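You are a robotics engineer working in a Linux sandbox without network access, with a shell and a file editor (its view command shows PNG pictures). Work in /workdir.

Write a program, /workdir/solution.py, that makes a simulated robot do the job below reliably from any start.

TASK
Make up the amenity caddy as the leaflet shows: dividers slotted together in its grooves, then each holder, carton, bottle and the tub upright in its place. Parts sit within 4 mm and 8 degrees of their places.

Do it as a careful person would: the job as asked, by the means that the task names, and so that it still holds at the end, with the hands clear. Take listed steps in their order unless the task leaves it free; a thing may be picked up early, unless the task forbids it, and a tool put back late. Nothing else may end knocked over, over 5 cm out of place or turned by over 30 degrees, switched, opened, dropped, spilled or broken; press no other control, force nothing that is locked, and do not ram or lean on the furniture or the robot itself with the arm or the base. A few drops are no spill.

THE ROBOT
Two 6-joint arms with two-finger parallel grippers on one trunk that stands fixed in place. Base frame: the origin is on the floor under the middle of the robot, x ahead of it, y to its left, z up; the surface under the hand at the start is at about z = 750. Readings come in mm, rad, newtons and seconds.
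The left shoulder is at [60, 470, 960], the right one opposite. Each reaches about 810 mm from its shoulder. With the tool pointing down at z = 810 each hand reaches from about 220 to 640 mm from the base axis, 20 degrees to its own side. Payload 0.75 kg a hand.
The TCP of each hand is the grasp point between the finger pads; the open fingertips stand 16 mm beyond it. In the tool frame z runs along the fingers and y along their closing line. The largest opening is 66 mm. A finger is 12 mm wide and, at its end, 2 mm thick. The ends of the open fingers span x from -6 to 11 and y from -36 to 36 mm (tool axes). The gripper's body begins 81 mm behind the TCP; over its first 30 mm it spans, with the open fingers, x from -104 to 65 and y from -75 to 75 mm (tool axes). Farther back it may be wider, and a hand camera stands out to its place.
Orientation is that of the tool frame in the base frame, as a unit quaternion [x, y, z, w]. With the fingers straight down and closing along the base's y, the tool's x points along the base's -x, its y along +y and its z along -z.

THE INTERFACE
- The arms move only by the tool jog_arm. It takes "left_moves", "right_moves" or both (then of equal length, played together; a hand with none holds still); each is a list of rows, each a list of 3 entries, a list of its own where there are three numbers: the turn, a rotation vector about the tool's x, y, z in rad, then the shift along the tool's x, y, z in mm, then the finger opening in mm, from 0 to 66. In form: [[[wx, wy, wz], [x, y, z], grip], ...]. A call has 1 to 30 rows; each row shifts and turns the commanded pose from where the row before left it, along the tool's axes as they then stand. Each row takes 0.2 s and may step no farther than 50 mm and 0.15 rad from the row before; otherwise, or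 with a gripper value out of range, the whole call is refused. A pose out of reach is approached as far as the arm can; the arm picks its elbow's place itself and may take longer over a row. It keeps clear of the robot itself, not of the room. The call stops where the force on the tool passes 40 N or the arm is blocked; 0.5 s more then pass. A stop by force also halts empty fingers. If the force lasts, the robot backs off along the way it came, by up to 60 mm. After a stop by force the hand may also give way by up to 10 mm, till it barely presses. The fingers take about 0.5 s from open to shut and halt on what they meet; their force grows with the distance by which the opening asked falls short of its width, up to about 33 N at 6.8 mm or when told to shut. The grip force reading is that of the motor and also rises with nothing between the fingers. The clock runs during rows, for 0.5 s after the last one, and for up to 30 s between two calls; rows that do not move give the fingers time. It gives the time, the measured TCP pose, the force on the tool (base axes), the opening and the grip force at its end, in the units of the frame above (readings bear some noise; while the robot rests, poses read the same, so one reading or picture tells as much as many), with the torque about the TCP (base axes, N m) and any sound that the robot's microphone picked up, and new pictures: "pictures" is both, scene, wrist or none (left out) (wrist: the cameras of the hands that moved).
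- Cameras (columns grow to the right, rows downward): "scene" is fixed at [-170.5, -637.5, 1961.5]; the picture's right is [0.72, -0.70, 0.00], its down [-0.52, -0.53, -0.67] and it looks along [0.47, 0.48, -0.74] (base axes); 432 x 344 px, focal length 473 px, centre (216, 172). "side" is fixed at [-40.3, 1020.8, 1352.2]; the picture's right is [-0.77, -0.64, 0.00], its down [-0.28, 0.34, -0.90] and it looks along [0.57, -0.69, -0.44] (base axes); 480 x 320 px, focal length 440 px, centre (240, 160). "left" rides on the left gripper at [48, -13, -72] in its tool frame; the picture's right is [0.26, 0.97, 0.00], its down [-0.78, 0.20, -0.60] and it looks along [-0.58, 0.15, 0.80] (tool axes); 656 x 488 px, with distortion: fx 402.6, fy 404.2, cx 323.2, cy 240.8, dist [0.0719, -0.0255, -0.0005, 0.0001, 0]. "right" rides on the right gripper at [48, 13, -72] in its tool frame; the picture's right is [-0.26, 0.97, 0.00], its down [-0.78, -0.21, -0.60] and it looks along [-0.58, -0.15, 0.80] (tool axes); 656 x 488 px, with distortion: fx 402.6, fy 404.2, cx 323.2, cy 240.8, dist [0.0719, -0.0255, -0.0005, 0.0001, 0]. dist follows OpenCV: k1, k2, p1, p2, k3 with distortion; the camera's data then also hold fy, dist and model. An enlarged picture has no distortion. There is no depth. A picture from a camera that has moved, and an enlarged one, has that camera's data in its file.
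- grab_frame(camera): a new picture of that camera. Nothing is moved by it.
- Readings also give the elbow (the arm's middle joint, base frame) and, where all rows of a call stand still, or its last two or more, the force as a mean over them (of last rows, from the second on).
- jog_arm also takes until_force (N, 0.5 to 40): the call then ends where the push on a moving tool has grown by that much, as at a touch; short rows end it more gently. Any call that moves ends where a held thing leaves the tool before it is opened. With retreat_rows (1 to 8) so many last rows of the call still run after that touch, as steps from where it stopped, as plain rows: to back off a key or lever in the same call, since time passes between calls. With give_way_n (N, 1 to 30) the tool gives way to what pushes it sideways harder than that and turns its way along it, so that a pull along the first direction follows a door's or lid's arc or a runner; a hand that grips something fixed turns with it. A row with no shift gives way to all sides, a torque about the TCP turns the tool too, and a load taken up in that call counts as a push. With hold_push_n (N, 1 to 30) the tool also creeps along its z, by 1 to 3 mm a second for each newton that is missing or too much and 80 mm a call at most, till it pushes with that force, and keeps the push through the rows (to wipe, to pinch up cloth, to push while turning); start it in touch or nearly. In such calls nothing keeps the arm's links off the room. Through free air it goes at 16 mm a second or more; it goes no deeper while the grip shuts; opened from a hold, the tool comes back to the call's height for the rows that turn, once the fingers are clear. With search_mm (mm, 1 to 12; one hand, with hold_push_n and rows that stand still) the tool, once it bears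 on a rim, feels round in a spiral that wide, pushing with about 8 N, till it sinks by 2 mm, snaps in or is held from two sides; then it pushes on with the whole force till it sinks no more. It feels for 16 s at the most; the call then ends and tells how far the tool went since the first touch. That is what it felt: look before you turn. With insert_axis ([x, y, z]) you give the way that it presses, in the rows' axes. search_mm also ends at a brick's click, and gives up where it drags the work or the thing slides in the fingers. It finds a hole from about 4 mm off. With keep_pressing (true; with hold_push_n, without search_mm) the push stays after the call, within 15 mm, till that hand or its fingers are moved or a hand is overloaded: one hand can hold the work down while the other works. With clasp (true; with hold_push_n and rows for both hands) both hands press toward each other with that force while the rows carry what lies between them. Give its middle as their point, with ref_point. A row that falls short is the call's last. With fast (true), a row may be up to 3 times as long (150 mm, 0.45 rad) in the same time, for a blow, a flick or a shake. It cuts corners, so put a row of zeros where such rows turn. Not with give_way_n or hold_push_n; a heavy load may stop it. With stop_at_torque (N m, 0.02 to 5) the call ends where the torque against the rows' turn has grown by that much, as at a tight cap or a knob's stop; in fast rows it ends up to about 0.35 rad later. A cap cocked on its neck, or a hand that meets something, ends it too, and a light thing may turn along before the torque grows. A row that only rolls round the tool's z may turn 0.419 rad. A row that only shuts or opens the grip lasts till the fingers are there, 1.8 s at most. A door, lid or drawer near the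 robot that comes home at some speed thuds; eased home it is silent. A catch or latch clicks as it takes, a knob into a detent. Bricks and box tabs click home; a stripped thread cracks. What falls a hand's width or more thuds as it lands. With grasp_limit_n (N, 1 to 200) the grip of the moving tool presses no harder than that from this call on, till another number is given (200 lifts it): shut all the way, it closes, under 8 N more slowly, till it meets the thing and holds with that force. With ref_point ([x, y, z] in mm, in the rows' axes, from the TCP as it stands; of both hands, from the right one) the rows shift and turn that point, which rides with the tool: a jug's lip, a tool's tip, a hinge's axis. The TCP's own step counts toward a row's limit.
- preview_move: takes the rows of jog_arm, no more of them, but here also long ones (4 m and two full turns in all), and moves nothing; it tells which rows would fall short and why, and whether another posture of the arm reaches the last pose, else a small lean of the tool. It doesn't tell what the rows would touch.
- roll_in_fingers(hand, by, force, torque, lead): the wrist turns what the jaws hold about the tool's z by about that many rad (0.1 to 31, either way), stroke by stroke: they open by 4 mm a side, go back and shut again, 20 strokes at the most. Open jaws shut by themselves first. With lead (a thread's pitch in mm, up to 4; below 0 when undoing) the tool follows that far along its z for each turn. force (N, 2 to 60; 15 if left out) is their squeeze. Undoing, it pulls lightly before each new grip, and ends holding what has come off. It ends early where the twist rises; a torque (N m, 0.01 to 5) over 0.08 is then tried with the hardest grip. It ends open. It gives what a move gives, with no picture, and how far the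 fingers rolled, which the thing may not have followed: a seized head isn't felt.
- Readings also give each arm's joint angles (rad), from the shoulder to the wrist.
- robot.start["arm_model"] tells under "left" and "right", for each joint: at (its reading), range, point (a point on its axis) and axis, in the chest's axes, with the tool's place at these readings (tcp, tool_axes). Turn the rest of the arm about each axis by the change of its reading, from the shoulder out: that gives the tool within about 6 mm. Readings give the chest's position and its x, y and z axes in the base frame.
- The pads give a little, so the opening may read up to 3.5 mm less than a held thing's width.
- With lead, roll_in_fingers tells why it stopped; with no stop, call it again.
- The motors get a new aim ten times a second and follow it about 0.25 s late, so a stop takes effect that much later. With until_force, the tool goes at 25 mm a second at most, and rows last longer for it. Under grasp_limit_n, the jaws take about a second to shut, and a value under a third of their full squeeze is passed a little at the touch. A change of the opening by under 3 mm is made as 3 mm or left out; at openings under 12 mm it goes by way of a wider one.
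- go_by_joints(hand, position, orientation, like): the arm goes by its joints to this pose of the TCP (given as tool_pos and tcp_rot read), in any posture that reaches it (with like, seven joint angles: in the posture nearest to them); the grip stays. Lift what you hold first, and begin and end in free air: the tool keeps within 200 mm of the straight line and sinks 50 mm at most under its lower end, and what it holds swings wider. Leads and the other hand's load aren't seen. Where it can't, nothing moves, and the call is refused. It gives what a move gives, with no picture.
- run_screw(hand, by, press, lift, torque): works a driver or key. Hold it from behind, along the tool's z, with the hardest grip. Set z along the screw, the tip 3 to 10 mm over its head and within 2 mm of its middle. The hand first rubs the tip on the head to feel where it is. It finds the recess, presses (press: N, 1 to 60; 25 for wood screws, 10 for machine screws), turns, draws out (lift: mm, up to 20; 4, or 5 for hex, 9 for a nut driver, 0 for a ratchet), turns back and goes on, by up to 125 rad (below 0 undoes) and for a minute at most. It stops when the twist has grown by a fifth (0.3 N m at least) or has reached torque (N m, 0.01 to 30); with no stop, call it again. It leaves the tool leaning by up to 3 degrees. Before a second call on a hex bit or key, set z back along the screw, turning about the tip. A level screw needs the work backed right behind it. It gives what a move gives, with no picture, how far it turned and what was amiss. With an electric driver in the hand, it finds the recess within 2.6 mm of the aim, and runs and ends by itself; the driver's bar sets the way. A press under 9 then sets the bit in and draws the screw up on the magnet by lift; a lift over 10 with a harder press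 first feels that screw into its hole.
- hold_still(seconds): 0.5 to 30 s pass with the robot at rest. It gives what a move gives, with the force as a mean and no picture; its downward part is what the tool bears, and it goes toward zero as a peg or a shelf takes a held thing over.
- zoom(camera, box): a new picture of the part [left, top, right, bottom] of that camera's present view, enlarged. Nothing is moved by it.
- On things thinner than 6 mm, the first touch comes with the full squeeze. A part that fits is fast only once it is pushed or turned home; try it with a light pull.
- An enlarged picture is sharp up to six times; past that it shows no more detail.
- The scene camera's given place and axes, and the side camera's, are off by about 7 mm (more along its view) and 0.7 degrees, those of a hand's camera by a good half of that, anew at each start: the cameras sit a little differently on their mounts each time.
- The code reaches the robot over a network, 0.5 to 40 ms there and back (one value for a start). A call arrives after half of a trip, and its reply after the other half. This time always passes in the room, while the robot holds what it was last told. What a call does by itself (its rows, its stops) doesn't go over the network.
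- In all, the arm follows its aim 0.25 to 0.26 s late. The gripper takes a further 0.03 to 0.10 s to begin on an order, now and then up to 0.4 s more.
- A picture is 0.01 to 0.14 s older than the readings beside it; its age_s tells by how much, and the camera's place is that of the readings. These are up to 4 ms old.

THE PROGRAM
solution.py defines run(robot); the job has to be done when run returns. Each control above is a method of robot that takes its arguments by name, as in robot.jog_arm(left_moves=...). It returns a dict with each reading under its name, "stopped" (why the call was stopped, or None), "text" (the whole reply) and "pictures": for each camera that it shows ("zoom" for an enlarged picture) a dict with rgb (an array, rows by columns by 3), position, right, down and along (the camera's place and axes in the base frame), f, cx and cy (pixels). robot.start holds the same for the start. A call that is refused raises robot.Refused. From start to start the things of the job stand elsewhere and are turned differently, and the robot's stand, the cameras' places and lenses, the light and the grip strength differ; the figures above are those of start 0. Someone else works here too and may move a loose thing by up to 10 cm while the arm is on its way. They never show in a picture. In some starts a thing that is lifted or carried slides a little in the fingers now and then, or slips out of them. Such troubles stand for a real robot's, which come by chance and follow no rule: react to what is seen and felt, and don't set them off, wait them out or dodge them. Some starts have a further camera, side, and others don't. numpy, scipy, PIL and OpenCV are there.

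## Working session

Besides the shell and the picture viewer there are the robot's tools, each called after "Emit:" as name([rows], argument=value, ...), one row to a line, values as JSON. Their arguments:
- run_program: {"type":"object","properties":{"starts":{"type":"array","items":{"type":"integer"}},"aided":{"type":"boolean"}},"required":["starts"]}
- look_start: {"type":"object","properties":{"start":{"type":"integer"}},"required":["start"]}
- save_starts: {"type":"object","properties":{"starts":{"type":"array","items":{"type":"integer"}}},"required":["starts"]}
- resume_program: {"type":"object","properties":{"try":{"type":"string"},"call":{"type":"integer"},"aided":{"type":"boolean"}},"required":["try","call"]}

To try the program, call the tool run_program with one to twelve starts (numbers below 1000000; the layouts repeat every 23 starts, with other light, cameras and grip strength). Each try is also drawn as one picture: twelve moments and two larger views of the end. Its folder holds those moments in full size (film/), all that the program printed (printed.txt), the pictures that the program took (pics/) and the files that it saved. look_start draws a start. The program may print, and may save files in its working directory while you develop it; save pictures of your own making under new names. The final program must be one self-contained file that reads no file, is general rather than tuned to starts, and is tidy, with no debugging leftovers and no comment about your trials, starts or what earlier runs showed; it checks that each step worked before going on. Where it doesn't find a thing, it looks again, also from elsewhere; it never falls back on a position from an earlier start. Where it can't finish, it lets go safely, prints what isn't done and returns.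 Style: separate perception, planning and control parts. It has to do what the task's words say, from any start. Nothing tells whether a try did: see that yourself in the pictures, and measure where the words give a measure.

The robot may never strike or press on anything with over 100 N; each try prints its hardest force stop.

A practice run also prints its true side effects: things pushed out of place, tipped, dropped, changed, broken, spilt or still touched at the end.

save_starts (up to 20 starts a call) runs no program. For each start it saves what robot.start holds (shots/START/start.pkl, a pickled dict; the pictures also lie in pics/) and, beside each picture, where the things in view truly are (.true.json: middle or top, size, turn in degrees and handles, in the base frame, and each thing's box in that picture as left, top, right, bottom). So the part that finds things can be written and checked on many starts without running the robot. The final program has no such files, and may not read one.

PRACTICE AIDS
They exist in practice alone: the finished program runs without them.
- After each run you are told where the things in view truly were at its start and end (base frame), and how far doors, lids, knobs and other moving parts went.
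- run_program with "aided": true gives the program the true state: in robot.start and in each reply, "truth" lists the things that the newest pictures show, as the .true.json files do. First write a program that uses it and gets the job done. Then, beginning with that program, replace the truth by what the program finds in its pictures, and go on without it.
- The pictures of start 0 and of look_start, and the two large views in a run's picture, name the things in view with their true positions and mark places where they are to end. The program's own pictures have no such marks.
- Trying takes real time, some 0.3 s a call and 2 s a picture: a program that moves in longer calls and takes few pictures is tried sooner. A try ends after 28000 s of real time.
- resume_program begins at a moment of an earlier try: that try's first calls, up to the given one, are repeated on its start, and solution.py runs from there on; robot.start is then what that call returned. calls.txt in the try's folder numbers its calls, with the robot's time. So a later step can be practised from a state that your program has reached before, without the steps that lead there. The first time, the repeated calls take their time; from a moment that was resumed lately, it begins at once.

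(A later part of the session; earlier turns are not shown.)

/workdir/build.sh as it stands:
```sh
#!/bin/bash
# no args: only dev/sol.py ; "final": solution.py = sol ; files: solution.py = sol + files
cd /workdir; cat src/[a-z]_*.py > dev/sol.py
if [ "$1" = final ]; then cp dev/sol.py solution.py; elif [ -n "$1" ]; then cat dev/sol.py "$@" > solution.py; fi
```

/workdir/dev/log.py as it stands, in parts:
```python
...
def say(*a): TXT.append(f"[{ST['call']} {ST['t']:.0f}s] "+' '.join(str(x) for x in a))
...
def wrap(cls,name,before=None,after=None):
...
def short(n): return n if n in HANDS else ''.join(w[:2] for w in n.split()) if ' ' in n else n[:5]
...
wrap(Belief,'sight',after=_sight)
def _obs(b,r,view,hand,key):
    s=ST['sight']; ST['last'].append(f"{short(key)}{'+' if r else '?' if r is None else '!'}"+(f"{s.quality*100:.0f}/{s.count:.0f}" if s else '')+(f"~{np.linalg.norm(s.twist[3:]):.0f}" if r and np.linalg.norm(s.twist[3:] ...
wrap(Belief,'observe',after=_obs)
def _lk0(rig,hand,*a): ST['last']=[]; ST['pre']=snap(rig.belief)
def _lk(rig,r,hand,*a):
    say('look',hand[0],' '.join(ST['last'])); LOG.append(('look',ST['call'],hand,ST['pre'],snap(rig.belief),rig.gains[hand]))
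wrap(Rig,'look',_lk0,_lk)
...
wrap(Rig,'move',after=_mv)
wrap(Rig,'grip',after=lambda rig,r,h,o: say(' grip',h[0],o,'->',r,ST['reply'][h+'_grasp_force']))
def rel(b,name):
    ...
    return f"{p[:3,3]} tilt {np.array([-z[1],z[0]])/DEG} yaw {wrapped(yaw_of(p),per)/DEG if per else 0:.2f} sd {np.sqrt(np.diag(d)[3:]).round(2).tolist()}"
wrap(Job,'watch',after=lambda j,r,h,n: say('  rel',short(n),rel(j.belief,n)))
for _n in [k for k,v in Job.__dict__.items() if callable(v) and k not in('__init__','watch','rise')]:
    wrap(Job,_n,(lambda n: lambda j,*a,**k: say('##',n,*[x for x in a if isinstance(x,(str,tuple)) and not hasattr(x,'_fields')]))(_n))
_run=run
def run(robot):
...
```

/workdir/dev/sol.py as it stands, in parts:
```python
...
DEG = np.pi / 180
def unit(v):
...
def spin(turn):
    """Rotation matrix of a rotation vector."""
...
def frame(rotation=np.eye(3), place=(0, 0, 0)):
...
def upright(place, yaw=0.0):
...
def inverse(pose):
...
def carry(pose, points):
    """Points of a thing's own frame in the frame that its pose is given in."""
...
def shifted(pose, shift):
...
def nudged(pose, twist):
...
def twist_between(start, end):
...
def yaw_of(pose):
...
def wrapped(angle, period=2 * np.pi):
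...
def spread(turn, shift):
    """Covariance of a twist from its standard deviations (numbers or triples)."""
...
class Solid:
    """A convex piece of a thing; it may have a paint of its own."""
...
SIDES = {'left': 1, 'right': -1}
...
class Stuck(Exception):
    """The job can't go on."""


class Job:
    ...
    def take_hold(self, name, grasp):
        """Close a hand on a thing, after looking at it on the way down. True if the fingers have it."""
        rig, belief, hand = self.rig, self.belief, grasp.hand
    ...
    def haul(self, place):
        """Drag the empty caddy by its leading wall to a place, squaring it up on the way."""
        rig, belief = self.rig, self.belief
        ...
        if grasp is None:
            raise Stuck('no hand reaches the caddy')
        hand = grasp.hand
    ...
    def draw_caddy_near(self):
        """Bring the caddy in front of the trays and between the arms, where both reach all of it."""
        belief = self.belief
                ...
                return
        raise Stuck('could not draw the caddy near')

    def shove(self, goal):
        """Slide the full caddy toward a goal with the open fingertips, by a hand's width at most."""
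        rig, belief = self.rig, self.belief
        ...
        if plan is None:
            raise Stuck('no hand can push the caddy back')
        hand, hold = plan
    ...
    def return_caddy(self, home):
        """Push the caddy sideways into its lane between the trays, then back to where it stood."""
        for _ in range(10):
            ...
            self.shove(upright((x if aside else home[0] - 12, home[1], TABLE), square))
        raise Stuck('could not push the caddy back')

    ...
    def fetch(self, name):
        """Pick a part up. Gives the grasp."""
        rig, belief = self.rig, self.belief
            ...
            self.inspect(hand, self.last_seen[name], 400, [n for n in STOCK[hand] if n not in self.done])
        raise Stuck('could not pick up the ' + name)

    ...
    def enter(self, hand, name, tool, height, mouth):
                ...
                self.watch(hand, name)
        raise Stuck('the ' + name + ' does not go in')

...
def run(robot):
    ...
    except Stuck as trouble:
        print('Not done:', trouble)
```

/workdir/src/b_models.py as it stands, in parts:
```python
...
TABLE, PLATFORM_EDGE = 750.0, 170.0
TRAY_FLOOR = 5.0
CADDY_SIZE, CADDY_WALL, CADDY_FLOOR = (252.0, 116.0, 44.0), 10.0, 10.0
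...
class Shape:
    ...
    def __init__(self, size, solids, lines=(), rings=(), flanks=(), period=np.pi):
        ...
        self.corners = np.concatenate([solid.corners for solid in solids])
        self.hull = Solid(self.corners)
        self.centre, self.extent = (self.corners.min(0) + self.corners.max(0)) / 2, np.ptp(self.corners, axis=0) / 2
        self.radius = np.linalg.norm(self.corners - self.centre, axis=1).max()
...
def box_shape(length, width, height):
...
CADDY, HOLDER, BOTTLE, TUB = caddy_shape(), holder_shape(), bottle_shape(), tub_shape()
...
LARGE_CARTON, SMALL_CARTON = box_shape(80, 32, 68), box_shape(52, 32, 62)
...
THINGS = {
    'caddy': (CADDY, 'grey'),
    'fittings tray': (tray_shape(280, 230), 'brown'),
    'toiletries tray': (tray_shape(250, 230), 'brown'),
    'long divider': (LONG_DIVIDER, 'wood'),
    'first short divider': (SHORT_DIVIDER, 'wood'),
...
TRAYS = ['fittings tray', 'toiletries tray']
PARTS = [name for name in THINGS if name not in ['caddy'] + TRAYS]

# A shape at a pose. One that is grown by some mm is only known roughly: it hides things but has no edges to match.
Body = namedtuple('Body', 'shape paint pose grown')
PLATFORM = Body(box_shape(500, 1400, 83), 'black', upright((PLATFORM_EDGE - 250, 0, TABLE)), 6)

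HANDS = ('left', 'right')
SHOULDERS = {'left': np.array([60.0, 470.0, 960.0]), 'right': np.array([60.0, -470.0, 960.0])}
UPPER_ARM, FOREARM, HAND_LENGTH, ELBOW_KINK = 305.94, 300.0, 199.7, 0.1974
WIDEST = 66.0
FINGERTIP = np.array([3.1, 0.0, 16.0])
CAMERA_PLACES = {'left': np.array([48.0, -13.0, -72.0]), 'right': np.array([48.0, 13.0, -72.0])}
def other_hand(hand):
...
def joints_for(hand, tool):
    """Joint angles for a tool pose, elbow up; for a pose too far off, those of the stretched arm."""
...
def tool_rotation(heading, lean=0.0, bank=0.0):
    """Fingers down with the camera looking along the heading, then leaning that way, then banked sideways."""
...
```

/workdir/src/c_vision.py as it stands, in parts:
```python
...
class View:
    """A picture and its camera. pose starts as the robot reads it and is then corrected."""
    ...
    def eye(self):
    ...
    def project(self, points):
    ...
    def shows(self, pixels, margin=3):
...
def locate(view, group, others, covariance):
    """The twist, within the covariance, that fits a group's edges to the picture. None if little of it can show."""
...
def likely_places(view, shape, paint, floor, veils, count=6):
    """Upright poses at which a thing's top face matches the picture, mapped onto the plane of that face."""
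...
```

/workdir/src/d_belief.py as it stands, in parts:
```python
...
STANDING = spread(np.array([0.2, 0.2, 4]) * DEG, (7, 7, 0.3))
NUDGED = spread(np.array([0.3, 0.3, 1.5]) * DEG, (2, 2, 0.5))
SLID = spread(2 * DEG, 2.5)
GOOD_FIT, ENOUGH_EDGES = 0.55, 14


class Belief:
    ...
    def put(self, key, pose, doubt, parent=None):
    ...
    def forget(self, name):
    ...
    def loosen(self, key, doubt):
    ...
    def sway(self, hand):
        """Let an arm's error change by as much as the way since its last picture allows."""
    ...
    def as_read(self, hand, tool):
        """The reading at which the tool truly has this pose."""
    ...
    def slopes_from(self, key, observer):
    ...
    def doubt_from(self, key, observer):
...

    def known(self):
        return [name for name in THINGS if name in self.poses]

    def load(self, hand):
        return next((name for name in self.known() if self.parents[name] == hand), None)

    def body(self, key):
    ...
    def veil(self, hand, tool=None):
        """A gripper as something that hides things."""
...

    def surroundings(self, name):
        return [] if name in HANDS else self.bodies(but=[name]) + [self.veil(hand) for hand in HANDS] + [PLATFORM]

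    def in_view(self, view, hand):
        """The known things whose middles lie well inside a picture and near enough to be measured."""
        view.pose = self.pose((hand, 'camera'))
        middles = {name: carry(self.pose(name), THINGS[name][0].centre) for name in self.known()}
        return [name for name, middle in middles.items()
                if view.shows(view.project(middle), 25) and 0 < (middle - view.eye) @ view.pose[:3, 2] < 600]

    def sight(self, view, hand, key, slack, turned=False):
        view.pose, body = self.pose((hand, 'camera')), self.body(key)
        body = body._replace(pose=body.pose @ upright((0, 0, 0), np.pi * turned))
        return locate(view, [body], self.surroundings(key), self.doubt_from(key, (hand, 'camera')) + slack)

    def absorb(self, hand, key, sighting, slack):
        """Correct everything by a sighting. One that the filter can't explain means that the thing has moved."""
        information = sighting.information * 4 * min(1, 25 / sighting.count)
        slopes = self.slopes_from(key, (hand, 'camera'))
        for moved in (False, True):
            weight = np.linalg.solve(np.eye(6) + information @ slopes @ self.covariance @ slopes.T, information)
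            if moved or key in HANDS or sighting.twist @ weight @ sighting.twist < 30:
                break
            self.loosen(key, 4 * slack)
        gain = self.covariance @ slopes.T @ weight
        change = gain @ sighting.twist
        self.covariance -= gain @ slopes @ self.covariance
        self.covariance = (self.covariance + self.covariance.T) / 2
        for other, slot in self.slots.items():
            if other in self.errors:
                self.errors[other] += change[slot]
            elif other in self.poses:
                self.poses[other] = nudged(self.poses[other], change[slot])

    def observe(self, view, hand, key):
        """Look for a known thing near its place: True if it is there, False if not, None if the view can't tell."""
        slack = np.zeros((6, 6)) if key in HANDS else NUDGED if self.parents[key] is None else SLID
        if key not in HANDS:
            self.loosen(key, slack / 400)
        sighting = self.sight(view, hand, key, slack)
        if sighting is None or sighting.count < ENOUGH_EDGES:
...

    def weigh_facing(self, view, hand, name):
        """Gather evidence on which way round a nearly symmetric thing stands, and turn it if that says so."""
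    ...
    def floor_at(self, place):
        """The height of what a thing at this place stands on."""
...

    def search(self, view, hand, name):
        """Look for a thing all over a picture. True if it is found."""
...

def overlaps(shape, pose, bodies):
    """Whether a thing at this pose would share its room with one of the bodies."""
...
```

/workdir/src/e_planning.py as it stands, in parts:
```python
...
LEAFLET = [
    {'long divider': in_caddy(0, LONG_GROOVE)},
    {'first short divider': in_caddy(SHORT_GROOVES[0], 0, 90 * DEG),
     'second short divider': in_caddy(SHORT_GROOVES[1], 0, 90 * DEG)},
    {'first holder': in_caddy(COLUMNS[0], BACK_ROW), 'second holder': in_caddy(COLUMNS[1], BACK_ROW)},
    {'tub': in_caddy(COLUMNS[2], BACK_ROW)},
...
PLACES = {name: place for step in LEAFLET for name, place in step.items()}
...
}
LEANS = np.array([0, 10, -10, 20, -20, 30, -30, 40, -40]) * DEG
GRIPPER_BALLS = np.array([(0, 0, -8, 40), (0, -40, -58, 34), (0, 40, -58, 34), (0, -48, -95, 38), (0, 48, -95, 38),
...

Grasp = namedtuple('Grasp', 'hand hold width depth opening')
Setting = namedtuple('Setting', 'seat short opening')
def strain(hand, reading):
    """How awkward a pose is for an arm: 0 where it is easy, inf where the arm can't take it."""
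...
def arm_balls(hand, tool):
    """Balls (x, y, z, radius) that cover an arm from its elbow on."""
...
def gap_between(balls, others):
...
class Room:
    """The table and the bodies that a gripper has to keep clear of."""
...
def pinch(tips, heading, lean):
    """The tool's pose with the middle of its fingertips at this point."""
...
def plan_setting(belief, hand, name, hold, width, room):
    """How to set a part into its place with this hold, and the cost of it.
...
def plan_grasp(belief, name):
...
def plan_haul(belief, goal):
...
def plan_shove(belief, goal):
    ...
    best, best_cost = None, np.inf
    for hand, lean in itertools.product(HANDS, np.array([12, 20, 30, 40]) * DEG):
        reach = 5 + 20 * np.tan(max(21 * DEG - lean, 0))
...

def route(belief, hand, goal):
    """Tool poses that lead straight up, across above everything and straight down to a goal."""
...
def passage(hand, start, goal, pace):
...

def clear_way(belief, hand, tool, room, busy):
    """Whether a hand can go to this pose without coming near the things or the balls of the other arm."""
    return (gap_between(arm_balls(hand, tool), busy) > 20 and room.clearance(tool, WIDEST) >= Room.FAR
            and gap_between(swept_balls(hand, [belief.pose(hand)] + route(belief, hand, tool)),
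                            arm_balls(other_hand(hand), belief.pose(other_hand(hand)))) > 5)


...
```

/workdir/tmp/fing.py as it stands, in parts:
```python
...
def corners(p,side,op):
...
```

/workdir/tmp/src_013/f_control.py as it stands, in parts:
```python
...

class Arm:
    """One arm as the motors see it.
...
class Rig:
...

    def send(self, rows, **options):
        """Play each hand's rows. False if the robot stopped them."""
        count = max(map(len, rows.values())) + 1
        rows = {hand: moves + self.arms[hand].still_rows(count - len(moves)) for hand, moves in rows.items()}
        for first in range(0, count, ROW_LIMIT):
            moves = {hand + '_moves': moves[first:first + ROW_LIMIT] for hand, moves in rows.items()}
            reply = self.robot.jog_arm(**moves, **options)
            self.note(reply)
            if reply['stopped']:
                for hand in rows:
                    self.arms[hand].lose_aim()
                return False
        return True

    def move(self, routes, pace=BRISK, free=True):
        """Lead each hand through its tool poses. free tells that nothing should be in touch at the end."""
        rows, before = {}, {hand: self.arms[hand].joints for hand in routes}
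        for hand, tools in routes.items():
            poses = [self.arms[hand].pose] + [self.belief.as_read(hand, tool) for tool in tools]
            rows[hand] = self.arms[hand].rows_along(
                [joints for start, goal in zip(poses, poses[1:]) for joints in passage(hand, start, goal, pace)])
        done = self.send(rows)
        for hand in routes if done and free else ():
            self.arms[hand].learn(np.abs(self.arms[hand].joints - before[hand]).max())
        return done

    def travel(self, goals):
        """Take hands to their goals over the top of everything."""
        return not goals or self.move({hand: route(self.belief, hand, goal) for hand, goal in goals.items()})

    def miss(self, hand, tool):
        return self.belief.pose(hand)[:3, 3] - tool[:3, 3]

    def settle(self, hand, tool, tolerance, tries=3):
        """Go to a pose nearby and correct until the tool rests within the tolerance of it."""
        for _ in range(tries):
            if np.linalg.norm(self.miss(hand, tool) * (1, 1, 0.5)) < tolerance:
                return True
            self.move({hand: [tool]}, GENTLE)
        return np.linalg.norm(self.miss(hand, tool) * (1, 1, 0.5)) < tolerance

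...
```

View /workdir/tmp/a.jpg

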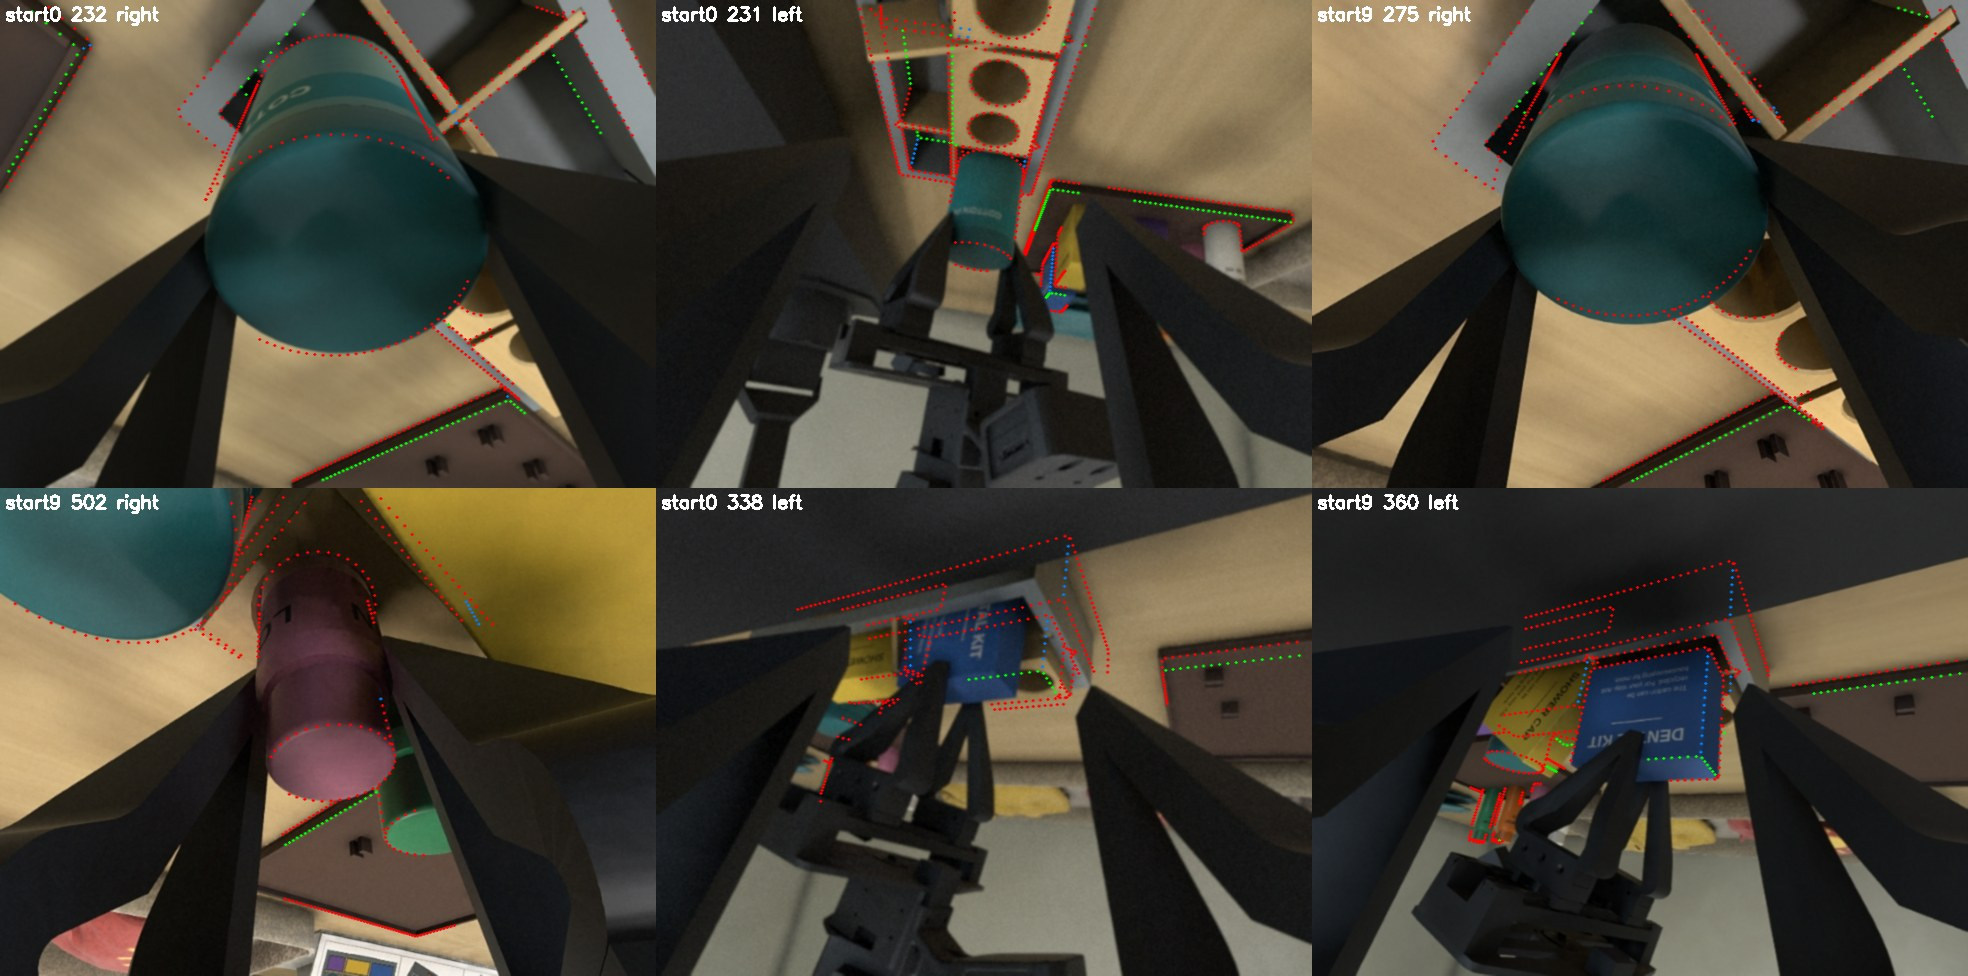

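```bash
cd /workdir; python3 - <<'E'
p='/workdir/src/d_belief.py'; s=open(p).read()
s=s.replace('''SLID = spread(2 * DEG, 2.5)
GOOD_FIT, ENOUGH_EDGES = 0.55, 14
''','''SLID, SWIVEL = spread(0.8 * DEG, (1.5, 0.3, 1.5)), 3.5 * DEG
SURE_FIT, GOOD_FIT, POOR_FIT, ENOUGH_EDGES = 0.78, 0.55, 0.4, 14
''')
s=s.replace('''    def known(self):
        return [name for name in THINGS if name in self.poses]

    def load(self, hand):
        return next((name for name in self.known() if self.parents[name] == hand), None)
''','''    def knows(self, key):
        return key is None or key in HANDS or key in self.poses and self.knows(self.parents[key])

    def known(self):
        return [name for name in THINGS if self.knows(name)]

    def load(self, hand):
        return next((name for name in self.known() if self.parents[name] == hand), None)

    def play(self, name):
        """How a thing may move when it is touched, in its parent's axes. A held one swivels between the pads."""
        if self.parents[name] not in HANDS:
            return NUDGED
        swivel = SWIVEL * np.r_[Y, np.cross(Y, self.poses[name][:3, 3] - PAD)]
        return SLID + np.outer(swivel, swivel)
''')
old=s[s.index("    def surroundings("):s.index("    def weigh_facing(")]
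new='''    def surroundings(self, name):
        """What may hide a thing or lie behind it. Until the trays are found, a part is taken to stand on one."""
        if name in HANDS:
            return []
        bodies = self.bodies(but=[name]) + [self.veil(hand) for hand in HANDS] + [PLATFORM]
        if name in PARTS and not self.knows(TRAY_OF[name]):
            bodies.append(Body(TRAY_GROUND, 'brown', upright((*self.pose(name)[:2, 3], TABLE)), 0))
        return bodies

    def shown(self, view, name):
        """Whether a thing's middle lies well inside a picture and near enough to be measured."""
        middle = carry(self.pose(name), THINGS[name][0].centre)
        return view.shows(view.project(middle), 25) and 0 < (middle - view.eye) @ view.pose[:3, 2] < 600

    def sight(self, view, hand, key, slack, turned=False):
        """Fit a thing to a picture, allowing it that slack (in its parent's axes) beyond the filter's doubt."""
        view.pose, body = self.pose((hand, 'camera')), self.body(key)
        body = body._replace(pose=body.pose @ upright((0, 0, 0), np.pi * turned))
        axes = np.kron(np.eye(2), self.pose(self.parents[key])[:3, :3]) if self.parents.get(key) else np.eye(6)
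        return locate(view, [body], self.surroundings(key), self.doubt_from(key, (hand, 'camera')) + axes @ slack @ axes.T)

    def absorb(self, hand, key, sighting, slack):
        """Correct everything by a sighting. One that the filter can't explain means that the thing has moved."""
        information, slopes = sighting.information, self.slopes_from(key, (hand, 'camera'))
        for moved in (False, True):
            weight = np.linalg.solve(np.eye(6) + information @ slopes @ self.covariance @ slopes.T, information)
            if moved or key in HANDS or sighting.twist @ weight @ sighting.twist < 30:
                break
            self.loosen(key, 2 * slack)
        gain = self.covariance @ slopes.T @ weight
        change = gain @ sighting.twist
        self.covariance -= gain @ slopes @ self.covariance
        self.covariance = (self.covariance + self.covariance.T) / 2
        for other, slot in self.slots.items():
            if other in self.errors:
                self.errors[other] += change[slot]
            elif other in self.poses:
                self.poses[other] = nudged(self.poses[other], change[slot])

    def observe(self, view, hand, key, least=GOOD_FIT, widening=1):
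        """Look for a known thing near its place: True if it is there, False if not, None if the view can't tell."""
        slack = np.zeros((6, 6)) if key in HANDS else self.play(key) * widening ** 2
        sighting = self.sight(view, hand, key, slack)
        if sighting is None or sighting.count < ENOUGH_EDGES * (1 + (widening > 1)):
            return None
        if sighting.quality < least:
            return False if sighting.quality < POOR_FIT else None
        if key not in HANDS:
            self.loosen(key, self.play(key) / 400)
        self.absorb(hand, key, sighting, slack)
        return True

    def review(self, view, hand, wanted):
        """Observe all that a picture shows. Sure fits go first, so that a doubtful one can't mislead the rest."""
        view.pose = self.pose((hand, 'camera'))
        names = [name for name in dict.fromkeys([*wanted, *THINGS])
                 if self.knows(name) and (name in wanted or self.shown(view, name))]
        seen = {name: self.observe(view, hand, name, SURE_FIT) for name in names}
        seen = {name: seen[name] or self.observe(view, hand, name) for name in names}
        return {name: seen[name] or name in wanted and self.observe(view, hand, name, 0.7, 4) or seen[name]
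                for name in names}

'''
s=s.replace(old,new)
old=s[s.index("    def search("):s.index("def overlaps(")]
new='''    def candidates(self, view, name):
        """Poses at which a picture's colours suggest that a thing may stand."""
        shape, paint = THINGS[name]
        veils = [self.veil(hand) for hand in HANDS] + [PLATFORM] + (self.bodies(but=TRAYS) if name in TRAYS else [])
        others = self.bodies(but=TRAYS if name in PARTS else PARTS)
        stock = [self.pose(part)[:3, 3] for part in self.known() if TRAY_OF.get(part) == name]
        for place in likely_places(view, shape, paint, TABLE + TRAY_FLOOR * (name in PARTS), veils):
            if overlaps(shape, place, others) or stock and np.linalg.norm(np.mean(stock, axis=0) - place[:3, 3]) > 110:
                continue
            if name in PARTS and all(map(self.knows, TRAYS)):
                place[2, 3] = self.floor_at(place[:3, 3])
            yield from (place @ upright((0, 0, 0), yaw) for yaw in (0, np.pi)[:1 + (shape.period > np.pi)])

    def search(self, view, hand, name):
        """Look for a thing all over a picture. True if it is found."""
        view.pose, shape = self.pose((hand, 'camera')), THINGS[name][0]
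        best, best_pose = None, None
        for pose in list(self.candidates(view, name)):
            self.put(name, pose, STANDING * (1 if name in PARTS else 4))
            sighting = self.sight(view, hand, name, NUDGED) if self.shown(view, name) else None
            if sighting and sighting.count >= 2 * ENOUGH_EDGES and (not best or sighting.quality > best.quality):
                best, best_pose = sighting, pose
            if best and best.quality > 0.85:
                break
        self.forget(name)
        if not best or best.quality < (0.62 if name in PARTS else 0.75):
            return False
        self.put(name, best_pose, STANDING + spread((0, 0, 30 * DEG * (shape.period > 0)), (200, 200, 0)))
        self.absorb(hand, name, best, NUDGED)
        if shape.period > np.pi:
            self.weigh_facing(view, hand, name)
        return True


'''
s=s.replace(old,new)
open(p,'w').write(s)

p='/workdir/src/b_models.py'; s=open(p).read()
s=s.replace('''PARTS = [name for name in THINGS if name not in ['caddy'] + TRAYS]
''','''PARTS = [name for name in THINGS if name not in ['caddy'] + TRAYS]
TRAY_OF = {name: TRAYS[THINGS[name][1] != 'wood'] for name in PARTS}
TRAY_GROUND = box_shape(300, 300, TRAY_FLOOR)
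''')
s=s.replace("FINGERTIP = np.array([3.1, 0.0, 16.0])","FINGERTIP, PAD = np.array([3.1, 0.0, 16.0]), np.array([3.1, 0.0, 9.0])")
s=s.replace('''        self.hull = Solid(self.corners)
''','''        self.hull, self.foot = Solid(self.corners), self.corners[self.corners[:, 2] < 0.1]
''')
open(p,'w').write(s)

p='/workdir/src/e_planning.py'; s=open(p).read()
s=s.replace('''LEANS = np.array''','''SQUEEZES = {LARGE_CARTON: 12, SMALL_CARTON: 12, TUB: 16, BOTTLE: 22}
RESTS = {hand: frame(tool_rotation(-20 * DEG * side), (330, 330 * side, 980)) for hand, side in SIDES.items()}
LEANS = np.array''')
old=s[s.index("    for hand, lean in itertools.product(HANDS, np.array([12, 20"):s.index("def route(")]
new='''    for hand, lean in itertools.product(HANDS, np.array([8, 12, 16, 20, 30, 40]) * DEG):
        reach, depth = 5 + 14 * np.tan(max(21 * DEG - lean, 0)), 14
        tips = Z * (CADDY_SIZE[2] - depth) - ahead * (CADDY_SIZE[axis] / 2 + reach)
        hold = pinch(tips, np.arctan2(ahead[1], ahead[0]), lean)
        tools = [shifted(pose @ hold, pose[:3, :3] @ ahead * -STAND_OFF), goal @ hold]
        clearance = room.clearance(tools[0], WIDEST)
        cost = ((lean - 20 * DEG) / 0.3) ** 2 + max(12 - clearance, 0) + max(
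            strain(hand, belief.as_read(hand, shifted(tool, Z * z))) for tool in tools for z in (0, 50))
        if cost < best_cost and clearance > 0:
            best, best_cost = (hand, hold), cost
    return best


'''
s=s.replace(old,new)
s=s.replace("Grasp = namedtuple(","STAND_OFF = 7.0\n\nGrasp = namedtuple(")
s=s.replace('''def clear_way(belief, hand, tool, room, busy):
    """Whether a hand can go to this pose without coming near the things or the balls of the other arm."""
    return (gap_between(arm_balls(hand, tool), busy) > 20 and room.clearance(tool, WIDEST) >= Room.FAR
            and gap_between(swept_balls(hand, [belief.pose(hand)] + route(belief, hand, tool)),
                            arm_balls(other_hand(hand), belief.pose(other_hand(hand)))) > 5)
''','''def passes_other_arm(belief, hand, goal):
    other = arm_balls(other_hand(hand), belief.pose(other_hand(hand)))
    return gap_between(swept_balls(hand, [belief.pose(hand)] + route(belief, hand, goal)), other) > 5


def clear_way(belief, hand, tool, room, busy):
    """Whether a hand can go to this pose without coming near the things or the balls of the other arm."""
    return (gap_between(arm_balls(hand, tool), busy) > 20 and room.clearance(tool, WIDEST) >= Room.FAR
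            and passes_other_arm(belief, hand, tool))
''')
open(p,'w').write(s)
p='/workdir/src/b_models.py'; s=open(p).read()
s=s.replace("HANDS = ('left', 'right')\n","HANDS, SIDES = ('left', 'right'), {'left': 1, 'right': -1}\n")
open(p,'w').write(s)

p='/workdir/src/f_control.py'; s=open(p).read()
s=s.replace('''class Arm:''','''class Slipped(Exception):
    """A held part has left the fingers."""


class Arm:''')
old=s[s.index("    def send("):]
new='''    def send(self, rows, **options):
        """Play each hand's rows. False if the robot stopped them."""
        count = max(map(len, rows.values())) + 1
        rows = {hand: moves + self.arms[hand].still_rows(count - len(moves)) for hand, moves in rows.items()}
        for first in range(0, count, ROW_LIMIT):
            moves = {hand + '_moves': moves[first:first + ROW_LIMIT] for hand, moves in rows.items()}
            reply = self.robot.jog_arm(**moves, **options)
            self.note(reply)
            for hand in rows if reply['stopped'] else ():
                self.arms[hand].lose_aim()
            self.check_loads()
            if reply['stopped']:
                return False
        return True

    def check_loads(self):
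        for hand, arm in self.arms.items():
            name = self.belief.load(hand)
            if name and arm.opening < 0.35 * THINGS[name][0].size[1]:
                raise Slipped(hand)

    def follow(self, paths, free):
        """Lead each hand's joints along a path. free tells that nothing should be in touch at the end."""
        before = {hand: self.arms[hand].joints for hand in paths}
        done = self.send({hand: self.arms[hand].rows_along(path) for hand, path in paths.items()})
        for hand in paths if done and free else ():
            self.arms[hand].learn(np.abs(self.arms[hand].joints - before[hand]).max())
        return done

    def move(self, routes, pace=BRISK, free=True):
        """Lead each hand through its tool poses."""
        paths = {}
        for hand, tools in routes.items():
            poses = [self.arms[hand].pose] + [self.belief.as_read(hand, tool) for tool in tools]
            paths[hand] = [joints for start, goal in zip(poses, poses[1:]) for joints in passage(hand, start, goal, pace)]
        return self.follow(paths, free)

    def stir(self, hand, tool, radius):
        """Sink to a pose and circle there, so that an edge that bears on a rim slides off it."""
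        start, goal = self.arms[hand].pose, self.belief.as_read(hand, tool)
        sinking = [nudged(start, twist_between(start, goal) * share) for share in (0.3, 0.6, 0.85, 1)]
        angles = np.arange(1, 17) * np.pi / 4
        circling = [shifted(goal, radius * min(0.4 + angle / 12, 1) * spin(Z * angle)[:, 0]) for angle in angles]
        return self.follow({hand: [joints_for(hand, pose) for pose in sinking + circling + [goal]]}, free=False)

    def travel(self, hand, goal, steps=3):
        """Take a hand over the top of everything to a goal, or with 2 steps to a place above it."""
        if not passes_other_arm(self.belief, hand, goal):
            self.rest(other_hand(hand))
        return any(self.move({hand: route(self.belief, hand, goal)[:steps]}) for _ in range(2))

    def rest(self, *hands):
        """Take hands out of the way."""
        away = [hand for hand in hands if np.linalg.norm(self.miss(hand, RESTS[hand])) > 40]
        if away:
            self.move({hand: route(self.belief, hand, RESTS[hand]) for hand in away})

    def rise(self, hand, height, pace=2 * GENTLE):
        self.move({hand: [shifted(self.belief.pose(hand), Z * height)]}, pace)

    def miss(self, hand, tool):
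        return self.belief.pose(hand)[:3, 3] - tool[:3, 3]

    def settle(self, hand, tool, tolerance, tries=3):
        """Go to a pose nearby and correct until the tool rests within the tolerance of it."""
        for _ in range(tries):
            if np.linalg.norm(self.miss(hand, tool) * (1, 1, 0.5)) > tolerance:
                self.move({hand: [tool]}, GENTLE)

    def drag(self, hand, tool):
        """Move something heavy along the table, making up for how far the soft arm lags."""
        self.move({hand: [tool]}, 1.5 * GENTLE, free=False)
        lag = self.miss(hand, tool) * (1, 1, 0)
        self.move({hand: [shifted(tool, -unit(lag) * min(np.linalg.norm(lag), 15))]}, GENTLE, free=False)
        self.relax(hand)

    def relax(self, hand):
        """Stop pushing on whatever the hand touches."""
        self.follow({hand: [self.arms[hand].joints]}, free=False)

    def grip(self, hand, opening, squeeze=200):
        """Open or shut the fingers, with at most that force; gives the opening that they come to."""
        arm = self.arms[hand]
        arm.grip = float(opening)
        self.send({hand: arm.still_rows(1)}, grasp_limit_n=squeeze)
        return arm.opening

    def look(self, hand, wanted=()):
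        """Take a picture and check the things in it. Gives for each whether it is where it was thought to be."""
        belief = self.belief
        view = self.views[hand] = View(self.robot.grab_frame(camera=hand)['pictures'][hand], self.gains[hand])
        belief.readings[hand] = view.pose @ inverse(self.mounts[hand])
        belief.sway(hand)
        if self.calibrations[hand] < 4 and belief.openings[hand] > WIDEST - 3:
            self.calibrations[hand] += bool(belief.observe(view, hand, hand, SURE_FIT))
        return belief.review(view, hand, wanted)
'''
s=s.replace(old,new)
open(p,'w').write(s)
E
cat > src/g_job.py <<'E'


# ======================================================================================
# The job
# ======================================================================================

SWEEP = [np.array([x, y]) for x in (500.0, 300.0) for y in np.arange(-480.0, 481, 160)]


class Stuck(Exception):
    """The job can't go on."""


class Job:
    def __init__(self, robot):
        self.rig = Rig(robot)
        self.belief = self.rig.belief
        self.last_seen, self.done = {}, []

    # ---- finding things

    def loose(self):
        """The things that stand by themselves, or are lost."""
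        return [name for name in PARTS + ['caddy'] + TRAYS if name not in self.belief.poses or not self.belief.parents[name]]

    def inspect(self, spot, distance, wanted, turn=0.0, hands=None):
        """Look at a spot from above and search the picture for wanted things. Gives the known ones that it confirms."""
        rig, belief = self.rig, self.belief
        for hand in hands or sorted(HANDS, key=lambda hand: -SIDES[hand] * spot[1]):
            rig.rest(other_hand(hand))
            tool = plan_overview(belief, hand, np.array([*spot[:2], TABLE + 30]), distance, turn * SIDES[hand])
            if tool is not None and not belief.load(hand):
                break
        else:
            return set()
        rig.arms[hand].grip = WIDEST
        rig.travel(hand, tool)
        seen = rig.look(hand)
        for name in self.loose():
            if seen.get(name) is False:
                belief.forget(name)
            elif seen.get(name) and name in belief.facing:
                belief.weigh_facing(rig.views[hand], hand, name)
        for name in self.loose():
            if not belief.knows(name) and (name in wanted or name in self.last_seen):
                belief.search(rig.views[hand], hand, name)
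            if belief.knows(name):
                self.last_seen[name] = belief.pose(name)[:2, 3]
        return {name for name in seen if seen[name]}

    def find(self, names, guess):
        """Look until a second picture has confirmed each of these things: about a guess first, then all over."""
        belief, confirmed, doubts = self.belief, set(), dict.fromkeys(names, 0)
        spots = [None] * 4 + sorted(SWEEP, key=lambda spot: np.linalg.norm(spot - guess))
        for turn in itertools.cycle(np.array([0, -25, 20, -50]) * DEG):
            confirmed &= set(belief.known())
            fresh = [name for name in names if belief.knows(name) and name not in confirmed and doubts[name] < 3]
            if fresh:
                doubts.update({name: doubts[name] + 1 for name in fresh})
                spot, distance = np.mean([self.last_seen[name] for name in fresh], axis=0), 410
            elif all(map(belief.knows, names)):
                return
            elif spots:
                spot, distance = spots.pop(0), 500
                if spot is None:
                    spot = np.mean([self.last_seen[name] for name in names if name in self.last_seen] or [guess], axis=0)
            else:
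                raise Stuck('did not find the ' + ', '.join(name for name in names if not belief.knows(name)))
            confirmed |= self.inspect(spot, distance, names, turn)

    def find_lost(self):
        for name in self.loose():
            if not self.belief.knows(name):
                self.find([name], self.last_seen[name])

    def survey(self):
        """Find the trays with their parts, and the caddy; each hand sees the caddy, so that both agree on it."""
        self.rig.move({hand: [RESTS[hand]] for hand in HANDS})
        for hand, tray in zip(HANDS, TRAYS):
            self.find([name for name in PARTS if TRAY_OF[name] == tray] + [tray], np.array([500, 40 + 290 * SIDES[hand]]))
            between = self.last_seen[tray] - (0, 290 * SIDES[hand])
            self.inspect(self.last_seen.get('caddy', between), 410, ['caddy'], -30 * DEG, [hand])
        self.last_seen.setdefault('caddy', between)
        self.find_lost()

    # ---- taking hold

    def take_hold(self, name, grasp):
        """Close a hand on a thing, after looking at it on the way down. True if the fingers have it."""
        rig, belief, hand = self.rig, self.belief, grasp.hand
        planned = belief.pose(name)

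        def over(height):
            return shifted(belief.pose(name) @ grasp.hold, Z * height)

        def as_planned(seen):
            return (np.linalg.norm(belief.pose(name)[:3, 3] - planned[:3, 3]) < 12
                    and not any(seen.get(other) is False for other in self.loose() if self.near(other, name)))

        rig.arms[hand].grip = WIDEST
        rig.travel(hand, over(grasp.depth + 50))
        seen = rig.look(hand, [name])
        if not seen[name] or not as_planned(seen):
            return False
        rig.arms[hand].grip = grasp.opening
        rig.move({hand: [over(grasp.depth + 8)]}, 2 * GENTLE)
        if rig.look(hand, [name])[name] is False or not as_planned({}):
            return False
        rig.settle(hand, over(grasp.depth + 6), 1.5)
        rig.move({hand: [over(0)]}, GENTLE, free=False)
        if np.linalg.norm(rig.miss(hand, over(0))) > 6:
            return False
        rig.settle(hand, over(0), 1.5, 2)
        held = inverse(belief.pose(hand)) @ belief.pose(name)
        if not grasp.width - 6 < rig.grip(hand, 0, SQUEEZES.get(THINGS[name][0], 200)) < grasp.width + 2 or rig.arms[hand].opening < 1.4:
            rig.grip(hand, grasp.opening)
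            return False
        if name in PARTS:
            held = shifted(inverse(grasp.hold), (held - inverse(grasp.hold))[:3, 3] * (1, 0, 1))
            belief.put(name, held, spread(1.5 * DEG, 1.5), hand)
        return True

    def near(self, name, other):
        return self.belief.knows(name) and np.linalg.norm((self.belief.pose(name) - self.belief.pose(other))[:3, 3]) < 150

    # ---- moving the caddy

    def haul(self, place):
        """Drag the empty caddy by its leading wall to a place, squaring it up on the way."""
        rig, belief = self.rig, self.belief
        pose = belief.pose('caddy')
        goal = upright((*place, TABLE), yaw_of(pose) - wrapped(yaw_of(pose), np.pi / 2))
        grasp = plan_haul(belief, goal)
        if grasp is None:
            raise Stuck('no hand reaches the caddy')
        hand = grasp.hand
        if self.take_hold('caddy', grasp):
            rig.drag(hand, goal @ grasp.hold)
            end = belief.pose(hand) @ inverse(grasp.hold)
            belief.put('caddy', upright((*end[:2, 3], TABLE), yaw_of(end)), STANDING)
            rig.grip(hand, grasp.opening)
        rig.rise(hand, 50)
        self.inspect(belief.pose('caddy')[:2, 3], 330, ['caddy'], -50 * DEG, [hand])
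        self.find_lost()

    def draw_caddy_near(self):
        """Bring the caddy in front of the trays and between the arms, where both reach all of it."""
        belief = self.belief
        for _ in range(5):
            x, y = belief.pose('caddy')[:2, 3]
            beside = [tray for tray in TRAYS if abs(y) > 35 and y * belief.pose(tray)[1, 3] < 0]
            near = min([310] + [carry(belief.pose(tray), THINGS[tray][0].corners)[:, 0].min() - CADDY_SIZE[1] / 2 - 10
                                for tray in beside])
            if x > near + 6:
                self.haul((near, y))
            elif abs(y) > 35:
                self.haul((min(x, near), 0))
            else:
                return
        raise Stuck('could not draw the caddy near')

    def shove(self, goal):
        """Slide the full caddy toward a goal with the open fingertips, by a hand's width at most."""
        rig, belief = self.rig, self.belief
        way = goal[:3, 3] - belief.pose('caddy')[:3, 3]
        goal = shifted(goal, -unit(way) * max(np.linalg.norm(way) - 130, 0))
        plan = plan_shove(belief, goal)
        if plan is None:
            raise Stuck('no hand can push the caddy back')
        hand, hold = plan

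        def ready():
            return shifted(belief.pose('caddy') @ hold, -STAND_OFF * unit(way))

        if np.linalg.norm(rig.miss(hand, ready())) > 30:
            rig.rest(other_hand(hand))
            rig.arms[hand].grip = WIDEST
            rig.travel(hand, shifted(ready(), 50 * Z))
            if not rig.look(hand, ['caddy'])['caddy']:
                self.find(['caddy'], self.last_seen['caddy'])
                return
            rig.settle(hand, shifted(ready(), 25 * Z), 2)
        rig.move({hand: [ready()]}, GENTLE)
        rig.drag(hand, goal @ hold)
        end = belief.pose(hand) @ inverse(hold)
        belief.put('caddy', upright((*end[:2, 3], TABLE), yaw_of(end)), STANDING)
        rig.move({hand: [ready()]}, GENTLE)
        rig.look(hand, ['caddy'])
        self.last_seen['caddy'] = belief.pose('caddy')[:2, 3]

    def return_caddy(self, home):
        """Push the caddy sideways into its lane between the trays, then back to where it stood."""
        for _ in range(10):
            pose = self.belief.pose('caddy')
            x, y = pose[:2, 3]
            square = yaw_of(pose) - wrapped(yaw_of(pose), np.pi / 2)
            if np.linalg.norm(pose[:2, 3] - home) < 28:
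                return
            aside = abs(y - home[1]) > 20 and x < 340
            self.shove(upright((x if aside else home[0] - 10, home[1], TABLE), square))
        raise Stuck('could not push the caddy back')

    # ---- filling the caddy

    def fetch(self, name):
        """Pick a part up. Gives the grasp."""
        for attempt in range(5):
            self.find_lost()
            grasp = plan_grasp(self.belief, name)
            if grasp and self.take_hold(name, grasp):
                self.rig.rise(grasp.hand, 25, GENTLE)
                return grasp
            self.inspect(self.belief.pose(name)[:2, 3], 410, [], -25 * DEG * (attempt % 3))
        raise Stuck('could not pick up the ' + name)

    def install(self, name):
        for _ in range(4):
            try:
                if Insertion(self.rig, name, self.fetch(name)).run():
                    return self.done.append(name)
            except Slipped:
                self.last_seen[name] = self.belief.pose(name)[:2, 3]
                self.belief.forget(name)
        raise Stuck('could not seat the ' + name)

    def fill(self):
        for step in LEAFLET:
            for name in step:
                self.install(name)


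class Insertion:
    """Setting one held part into its place, under the eyes of both hands.

    The part swivels between the pads at the slightest catch, so only pictures can tell that it is in.
    """

    def __init__(self, rig, name, grasp):
        self.rig, self.belief, self.name, self.grasp, self.hand = rig, rig.belief, name, grasp, grasp.hand
        self.parent, self.shape = PLACES[name][0], THINGS[name][0]
        room = Room(self.belief.bodies(but=[name]))
        self.setting = plan_setting(self.belief, self.hand, name, grasp.hold, grasp.width, room)[1]
        self.mouth = THINGS[self.parent][0].size[2] - self.setting.seat[2, 3]

    def above(self, height):
        """The part's pose at a height above its seat."""
        return shifted(self.belief.pose(self.parent) @ self.setting.seat, Z * height)

    def tool(self, height):
        return self.above(height) @ inverse(self.belief.poses[self.name])

    def heights(self):
        """How high the points of the part's foot are above its seat."""
        return carry(inverse(self.above(0)) @ self.belief.pose(self.name), self.shape.foot)[:, 2]

    def watch(self, touched=False):
        """Look with both cameras. True if the part was seen."""
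        wanted = list(dict.fromkeys(['caddy', self.parent, self.name]))
        for name in wanted if touched else ():
            self.belief.loosen(name, self.belief.play(name) / (1 if name == self.name else 30))
        return any([self.rig.look(hand, wanted)[self.name] for hand in (other_hand(self.hand), self.hand)])

    def approach(self):
        rig, hand = self.rig, self.hand
        viewpoint = plan_watch(self.belief, rig.views, hand, self.name, self.above(self.mouth + 4))
        if viewpoint is not None:
            rig.travel(other_hand(hand), viewpoint)
        rig.travel(hand, self.tool(self.mouth), steps=2)
        self.watch()
        rig.move({hand: [self.tool(self.heights().mean()), self.tool(self.mouth + 5)]}, 1.5 * GENTLE)
        self.watch()

    def enter(self):
        """Get the whole foot past the rim."""
        rig, hand, mouth = self.rig, self.hand, self.mouth
        for attempt in range(10):
            rig.settle(hand, self.tool(mouth + 2.5), 1.0, 2)
            rig.stir(hand, self.tool(mouth - 5), 1.2 + 0.3 * min(attempt, 4))
            self.watch(touched=True)
            if self.heights().max() < mouth - 1.5:
                return True
            rig.rise(hand, mouth + 3 - self.heights().min(), GENTLE)
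        return False

    def lower(self):
        """Go down in short steps, stirring where the part hangs. True if it gets as deep as planned."""
        rig, hand, floor = self.rig, self.hand, self.setting.short
        for _ in range(3):
            for _ in range(10):
                before = self.heights().mean()
                if before < floor + 1.2:
                    break
                rig.move({hand: [self.tool(max(before - 8, floor - 3))]}, GENTLE / 2, free=False)
                if self.heights().mean() > max(before - 4, floor + 1.2):
                    rig.stir(hand, self.tool(self.heights().mean() - 4), 2)
            rig.relax(hand)
            self.watch(touched=True)
            if self.heights().max() < floor + 3:
                return True
        return False

    def release(self):
        """Let go and look. True if the part sits in its place."""
        rig, belief, name = self.rig, self.belief, self.name
        left_at = inverse(belief.pose(self.parent)) @ shifted(belief.pose(name), -Z * self.heights().min())
        belief.put(name, left_at, spread(2 * DEG, (1, 1, 1 + self.heights().min() / 2)), self.parent)
        rig.grip(self.hand, max(self.setting.opening, 14))
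        rig.rise(self.hand, self.grasp.depth + 30)
        if not self.watch() or self.heights().max() > 3.5:
            return False
        belief.put(name, PLACES[name][1], spread(0.5 * DEG, (0.8, 0.8, 0.3)), self.parent)
        return True

    def run(self):
        self.approach()
        for _ in range(3):
            if self.enter() and self.lower():
                return self.release()
            self.rig.rise(self.hand, self.mouth + 5 - self.heights().min(), GENTLE)
            self.watch(touched=True)
        raise Stuck('the ' + self.name + ' does not go in')


def run(robot):
    job = Job(robot)
    try:
        job.survey()
        home = job.last_seen['caddy']
        job.draw_caddy_near()
        job.fill()
        job.return_caddy(home)
        job.rig.rest(*HANDS)
    except Stuck as trouble:
        print('Not done:', trouble)
E
python3 - <<'E'
p='/workdir/dev/log.py'; s=open(p).read()
old=s[s.index("def _obs("):s.index("def _lk0(")]
new='''def _obs(b,r,view,hand,key,least=0,wide=1):
    s=ST['sight']
    if wide>1 and not r: return
    ST['last'][key]=f"{short(key)}{'W' if wide>1 else '+' if r else '?' if r is None else '!'}"+(f"{s.quality*100:.0f}/{s.count:.0f}" if s else '')+(f"~{np.linalg.norm(s.twist[3:]):.0f}" if r and np.linalg.norm(s.twist[3:])>2 else '')
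wrap(Belief,'observe',after=_obs)
'''
s=s.replace(old,new).replace("ST['last']=[]","ST['last']={}").replace("last=[]","last={}").replace("' '.join(ST['last'])","' '.join(ST['last'].values())")
s=s.replace("wrap(Rig,'grip',after=lambda rig,r,h,o:","wrap(Rig,'stir',after=lambda rig,r,h,t,rad: say(' stir',h[0],f'{rad:.1f}','miss',rig.miss(h,t),'F',np.array(ST['reply'][h+'_force'])))\nwrap(Rig,'grip',after=lambda rig,r,h,o,*a:")
old=s[s.index("wrap(Job,'watch'"):s.index("_run=run")]
new='''wrap(Insertion,'watch',after=lambda j,r,*a,**k: say('  rel',short(j.name),r,rel(j.belief,j.name),f"h {j.heights().min():.1f}..{j.heights().max():.1f}"))
for _c,_skip in ((Job,('__init__','loose','near','find_lost')),(Insertion,('__init__','above','tool','heights','watch','run'))):
    for _n in [k for k,v in _c.__dict__.items() if callable(v) and k not in _skip]:
        wrap(_c,_n,(lambda n: lambda j,*a,**k: say('##',n,*[x for x in a if isinstance(x,(str,int,list)) or isinstance(x,np.ndarray) and x.ndim==1]))(_n),
             (lambda n: lambda j,r,*a,**k: r is False and say('#FAILED',n))(_n))
'''
s=s.replace(old,new)
open(p,'w').write(s)
E
cat > dev/sum.py <<'E'
# per-part summary of logs: sum.py RUN   (h holds, e entry tries, s stirs while lowering, i inspects, flags)
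import sys,glob,re
for f in sorted(glob.glob(f'/workdir/runs/{sys.argv[1]}_*/log.txt'),key=lambda f:int(re.findall(r'start(\d+)',f)[0])):
    L=open(f).read().split('\n'); out=[]; new=lambda n,c: out.append(dict(n=n,c=c,h=0,e=0,s=0,i=0,flag='',ph=''))
    for l in L:
        m=re.match(r'\[(\d+) (\d+)s\] (.*)',l)
        if not m: continue
        c,t,x=m.groups(); w=x.split()
        if x.startswith('## install'): new(''.join(a[:2] for a in w[2:]) if len(w)>3 else w[2][:5],c)
        elif x.startswith(('## return_caddy','## survey','## draw_caddy','## check')): new(w[1][:4],c)
        elif out:
            cur=out[-1]
            if x.startswith('## take_hold'): cur['h']+=1
            if x.startswith('## inspect'): cur['i']+=1
            if x.startswith(('## enter','## lower')): cur['ph']='e' if 'enter' in x else 's'
            if x.startswith(' stir') and cur['ph']: cur[cur['ph']]+=1
            if x.startswith(('STOPPED','TEXT','Traceback')): cur['flag']+=x[0]
            if x.startswith('#FAILED') and 'take_hold' not in x: cur['flag']+='!'+w[1][:3]
    print(f.split('/')[-2][9:],' '.join(f"{p['n']}@{p['c']}"+''.join(f"{k}{p[k]}" for k,d in (('h',1),('i',0),('e',1),('s',0)) if p[k]>d)+p['flag'][:12] for p in out),t+'s')
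E
./build.sh dev/log.py; python3 -c "import solution"; cat dev/x3.py
```

```text
del LEAFLET[1:]
```

```bash
cd /workdir; python3 - <<'E'
p='/workdir/src/g_job.py'; s=open(p).read()
s=s.replace('''                return grasp
            self.inspect(''','''                return grasp
            if grasp:
                self.rig.rise(grasp.hand, 50)
            self.inspect(''')
open(p,'w').write(s)
E
./build.sh dev/log.py; python3 -m pyflakes dev/sol.py 2>&1 | head
```

```text
python3.13: No module named pyflakes
```

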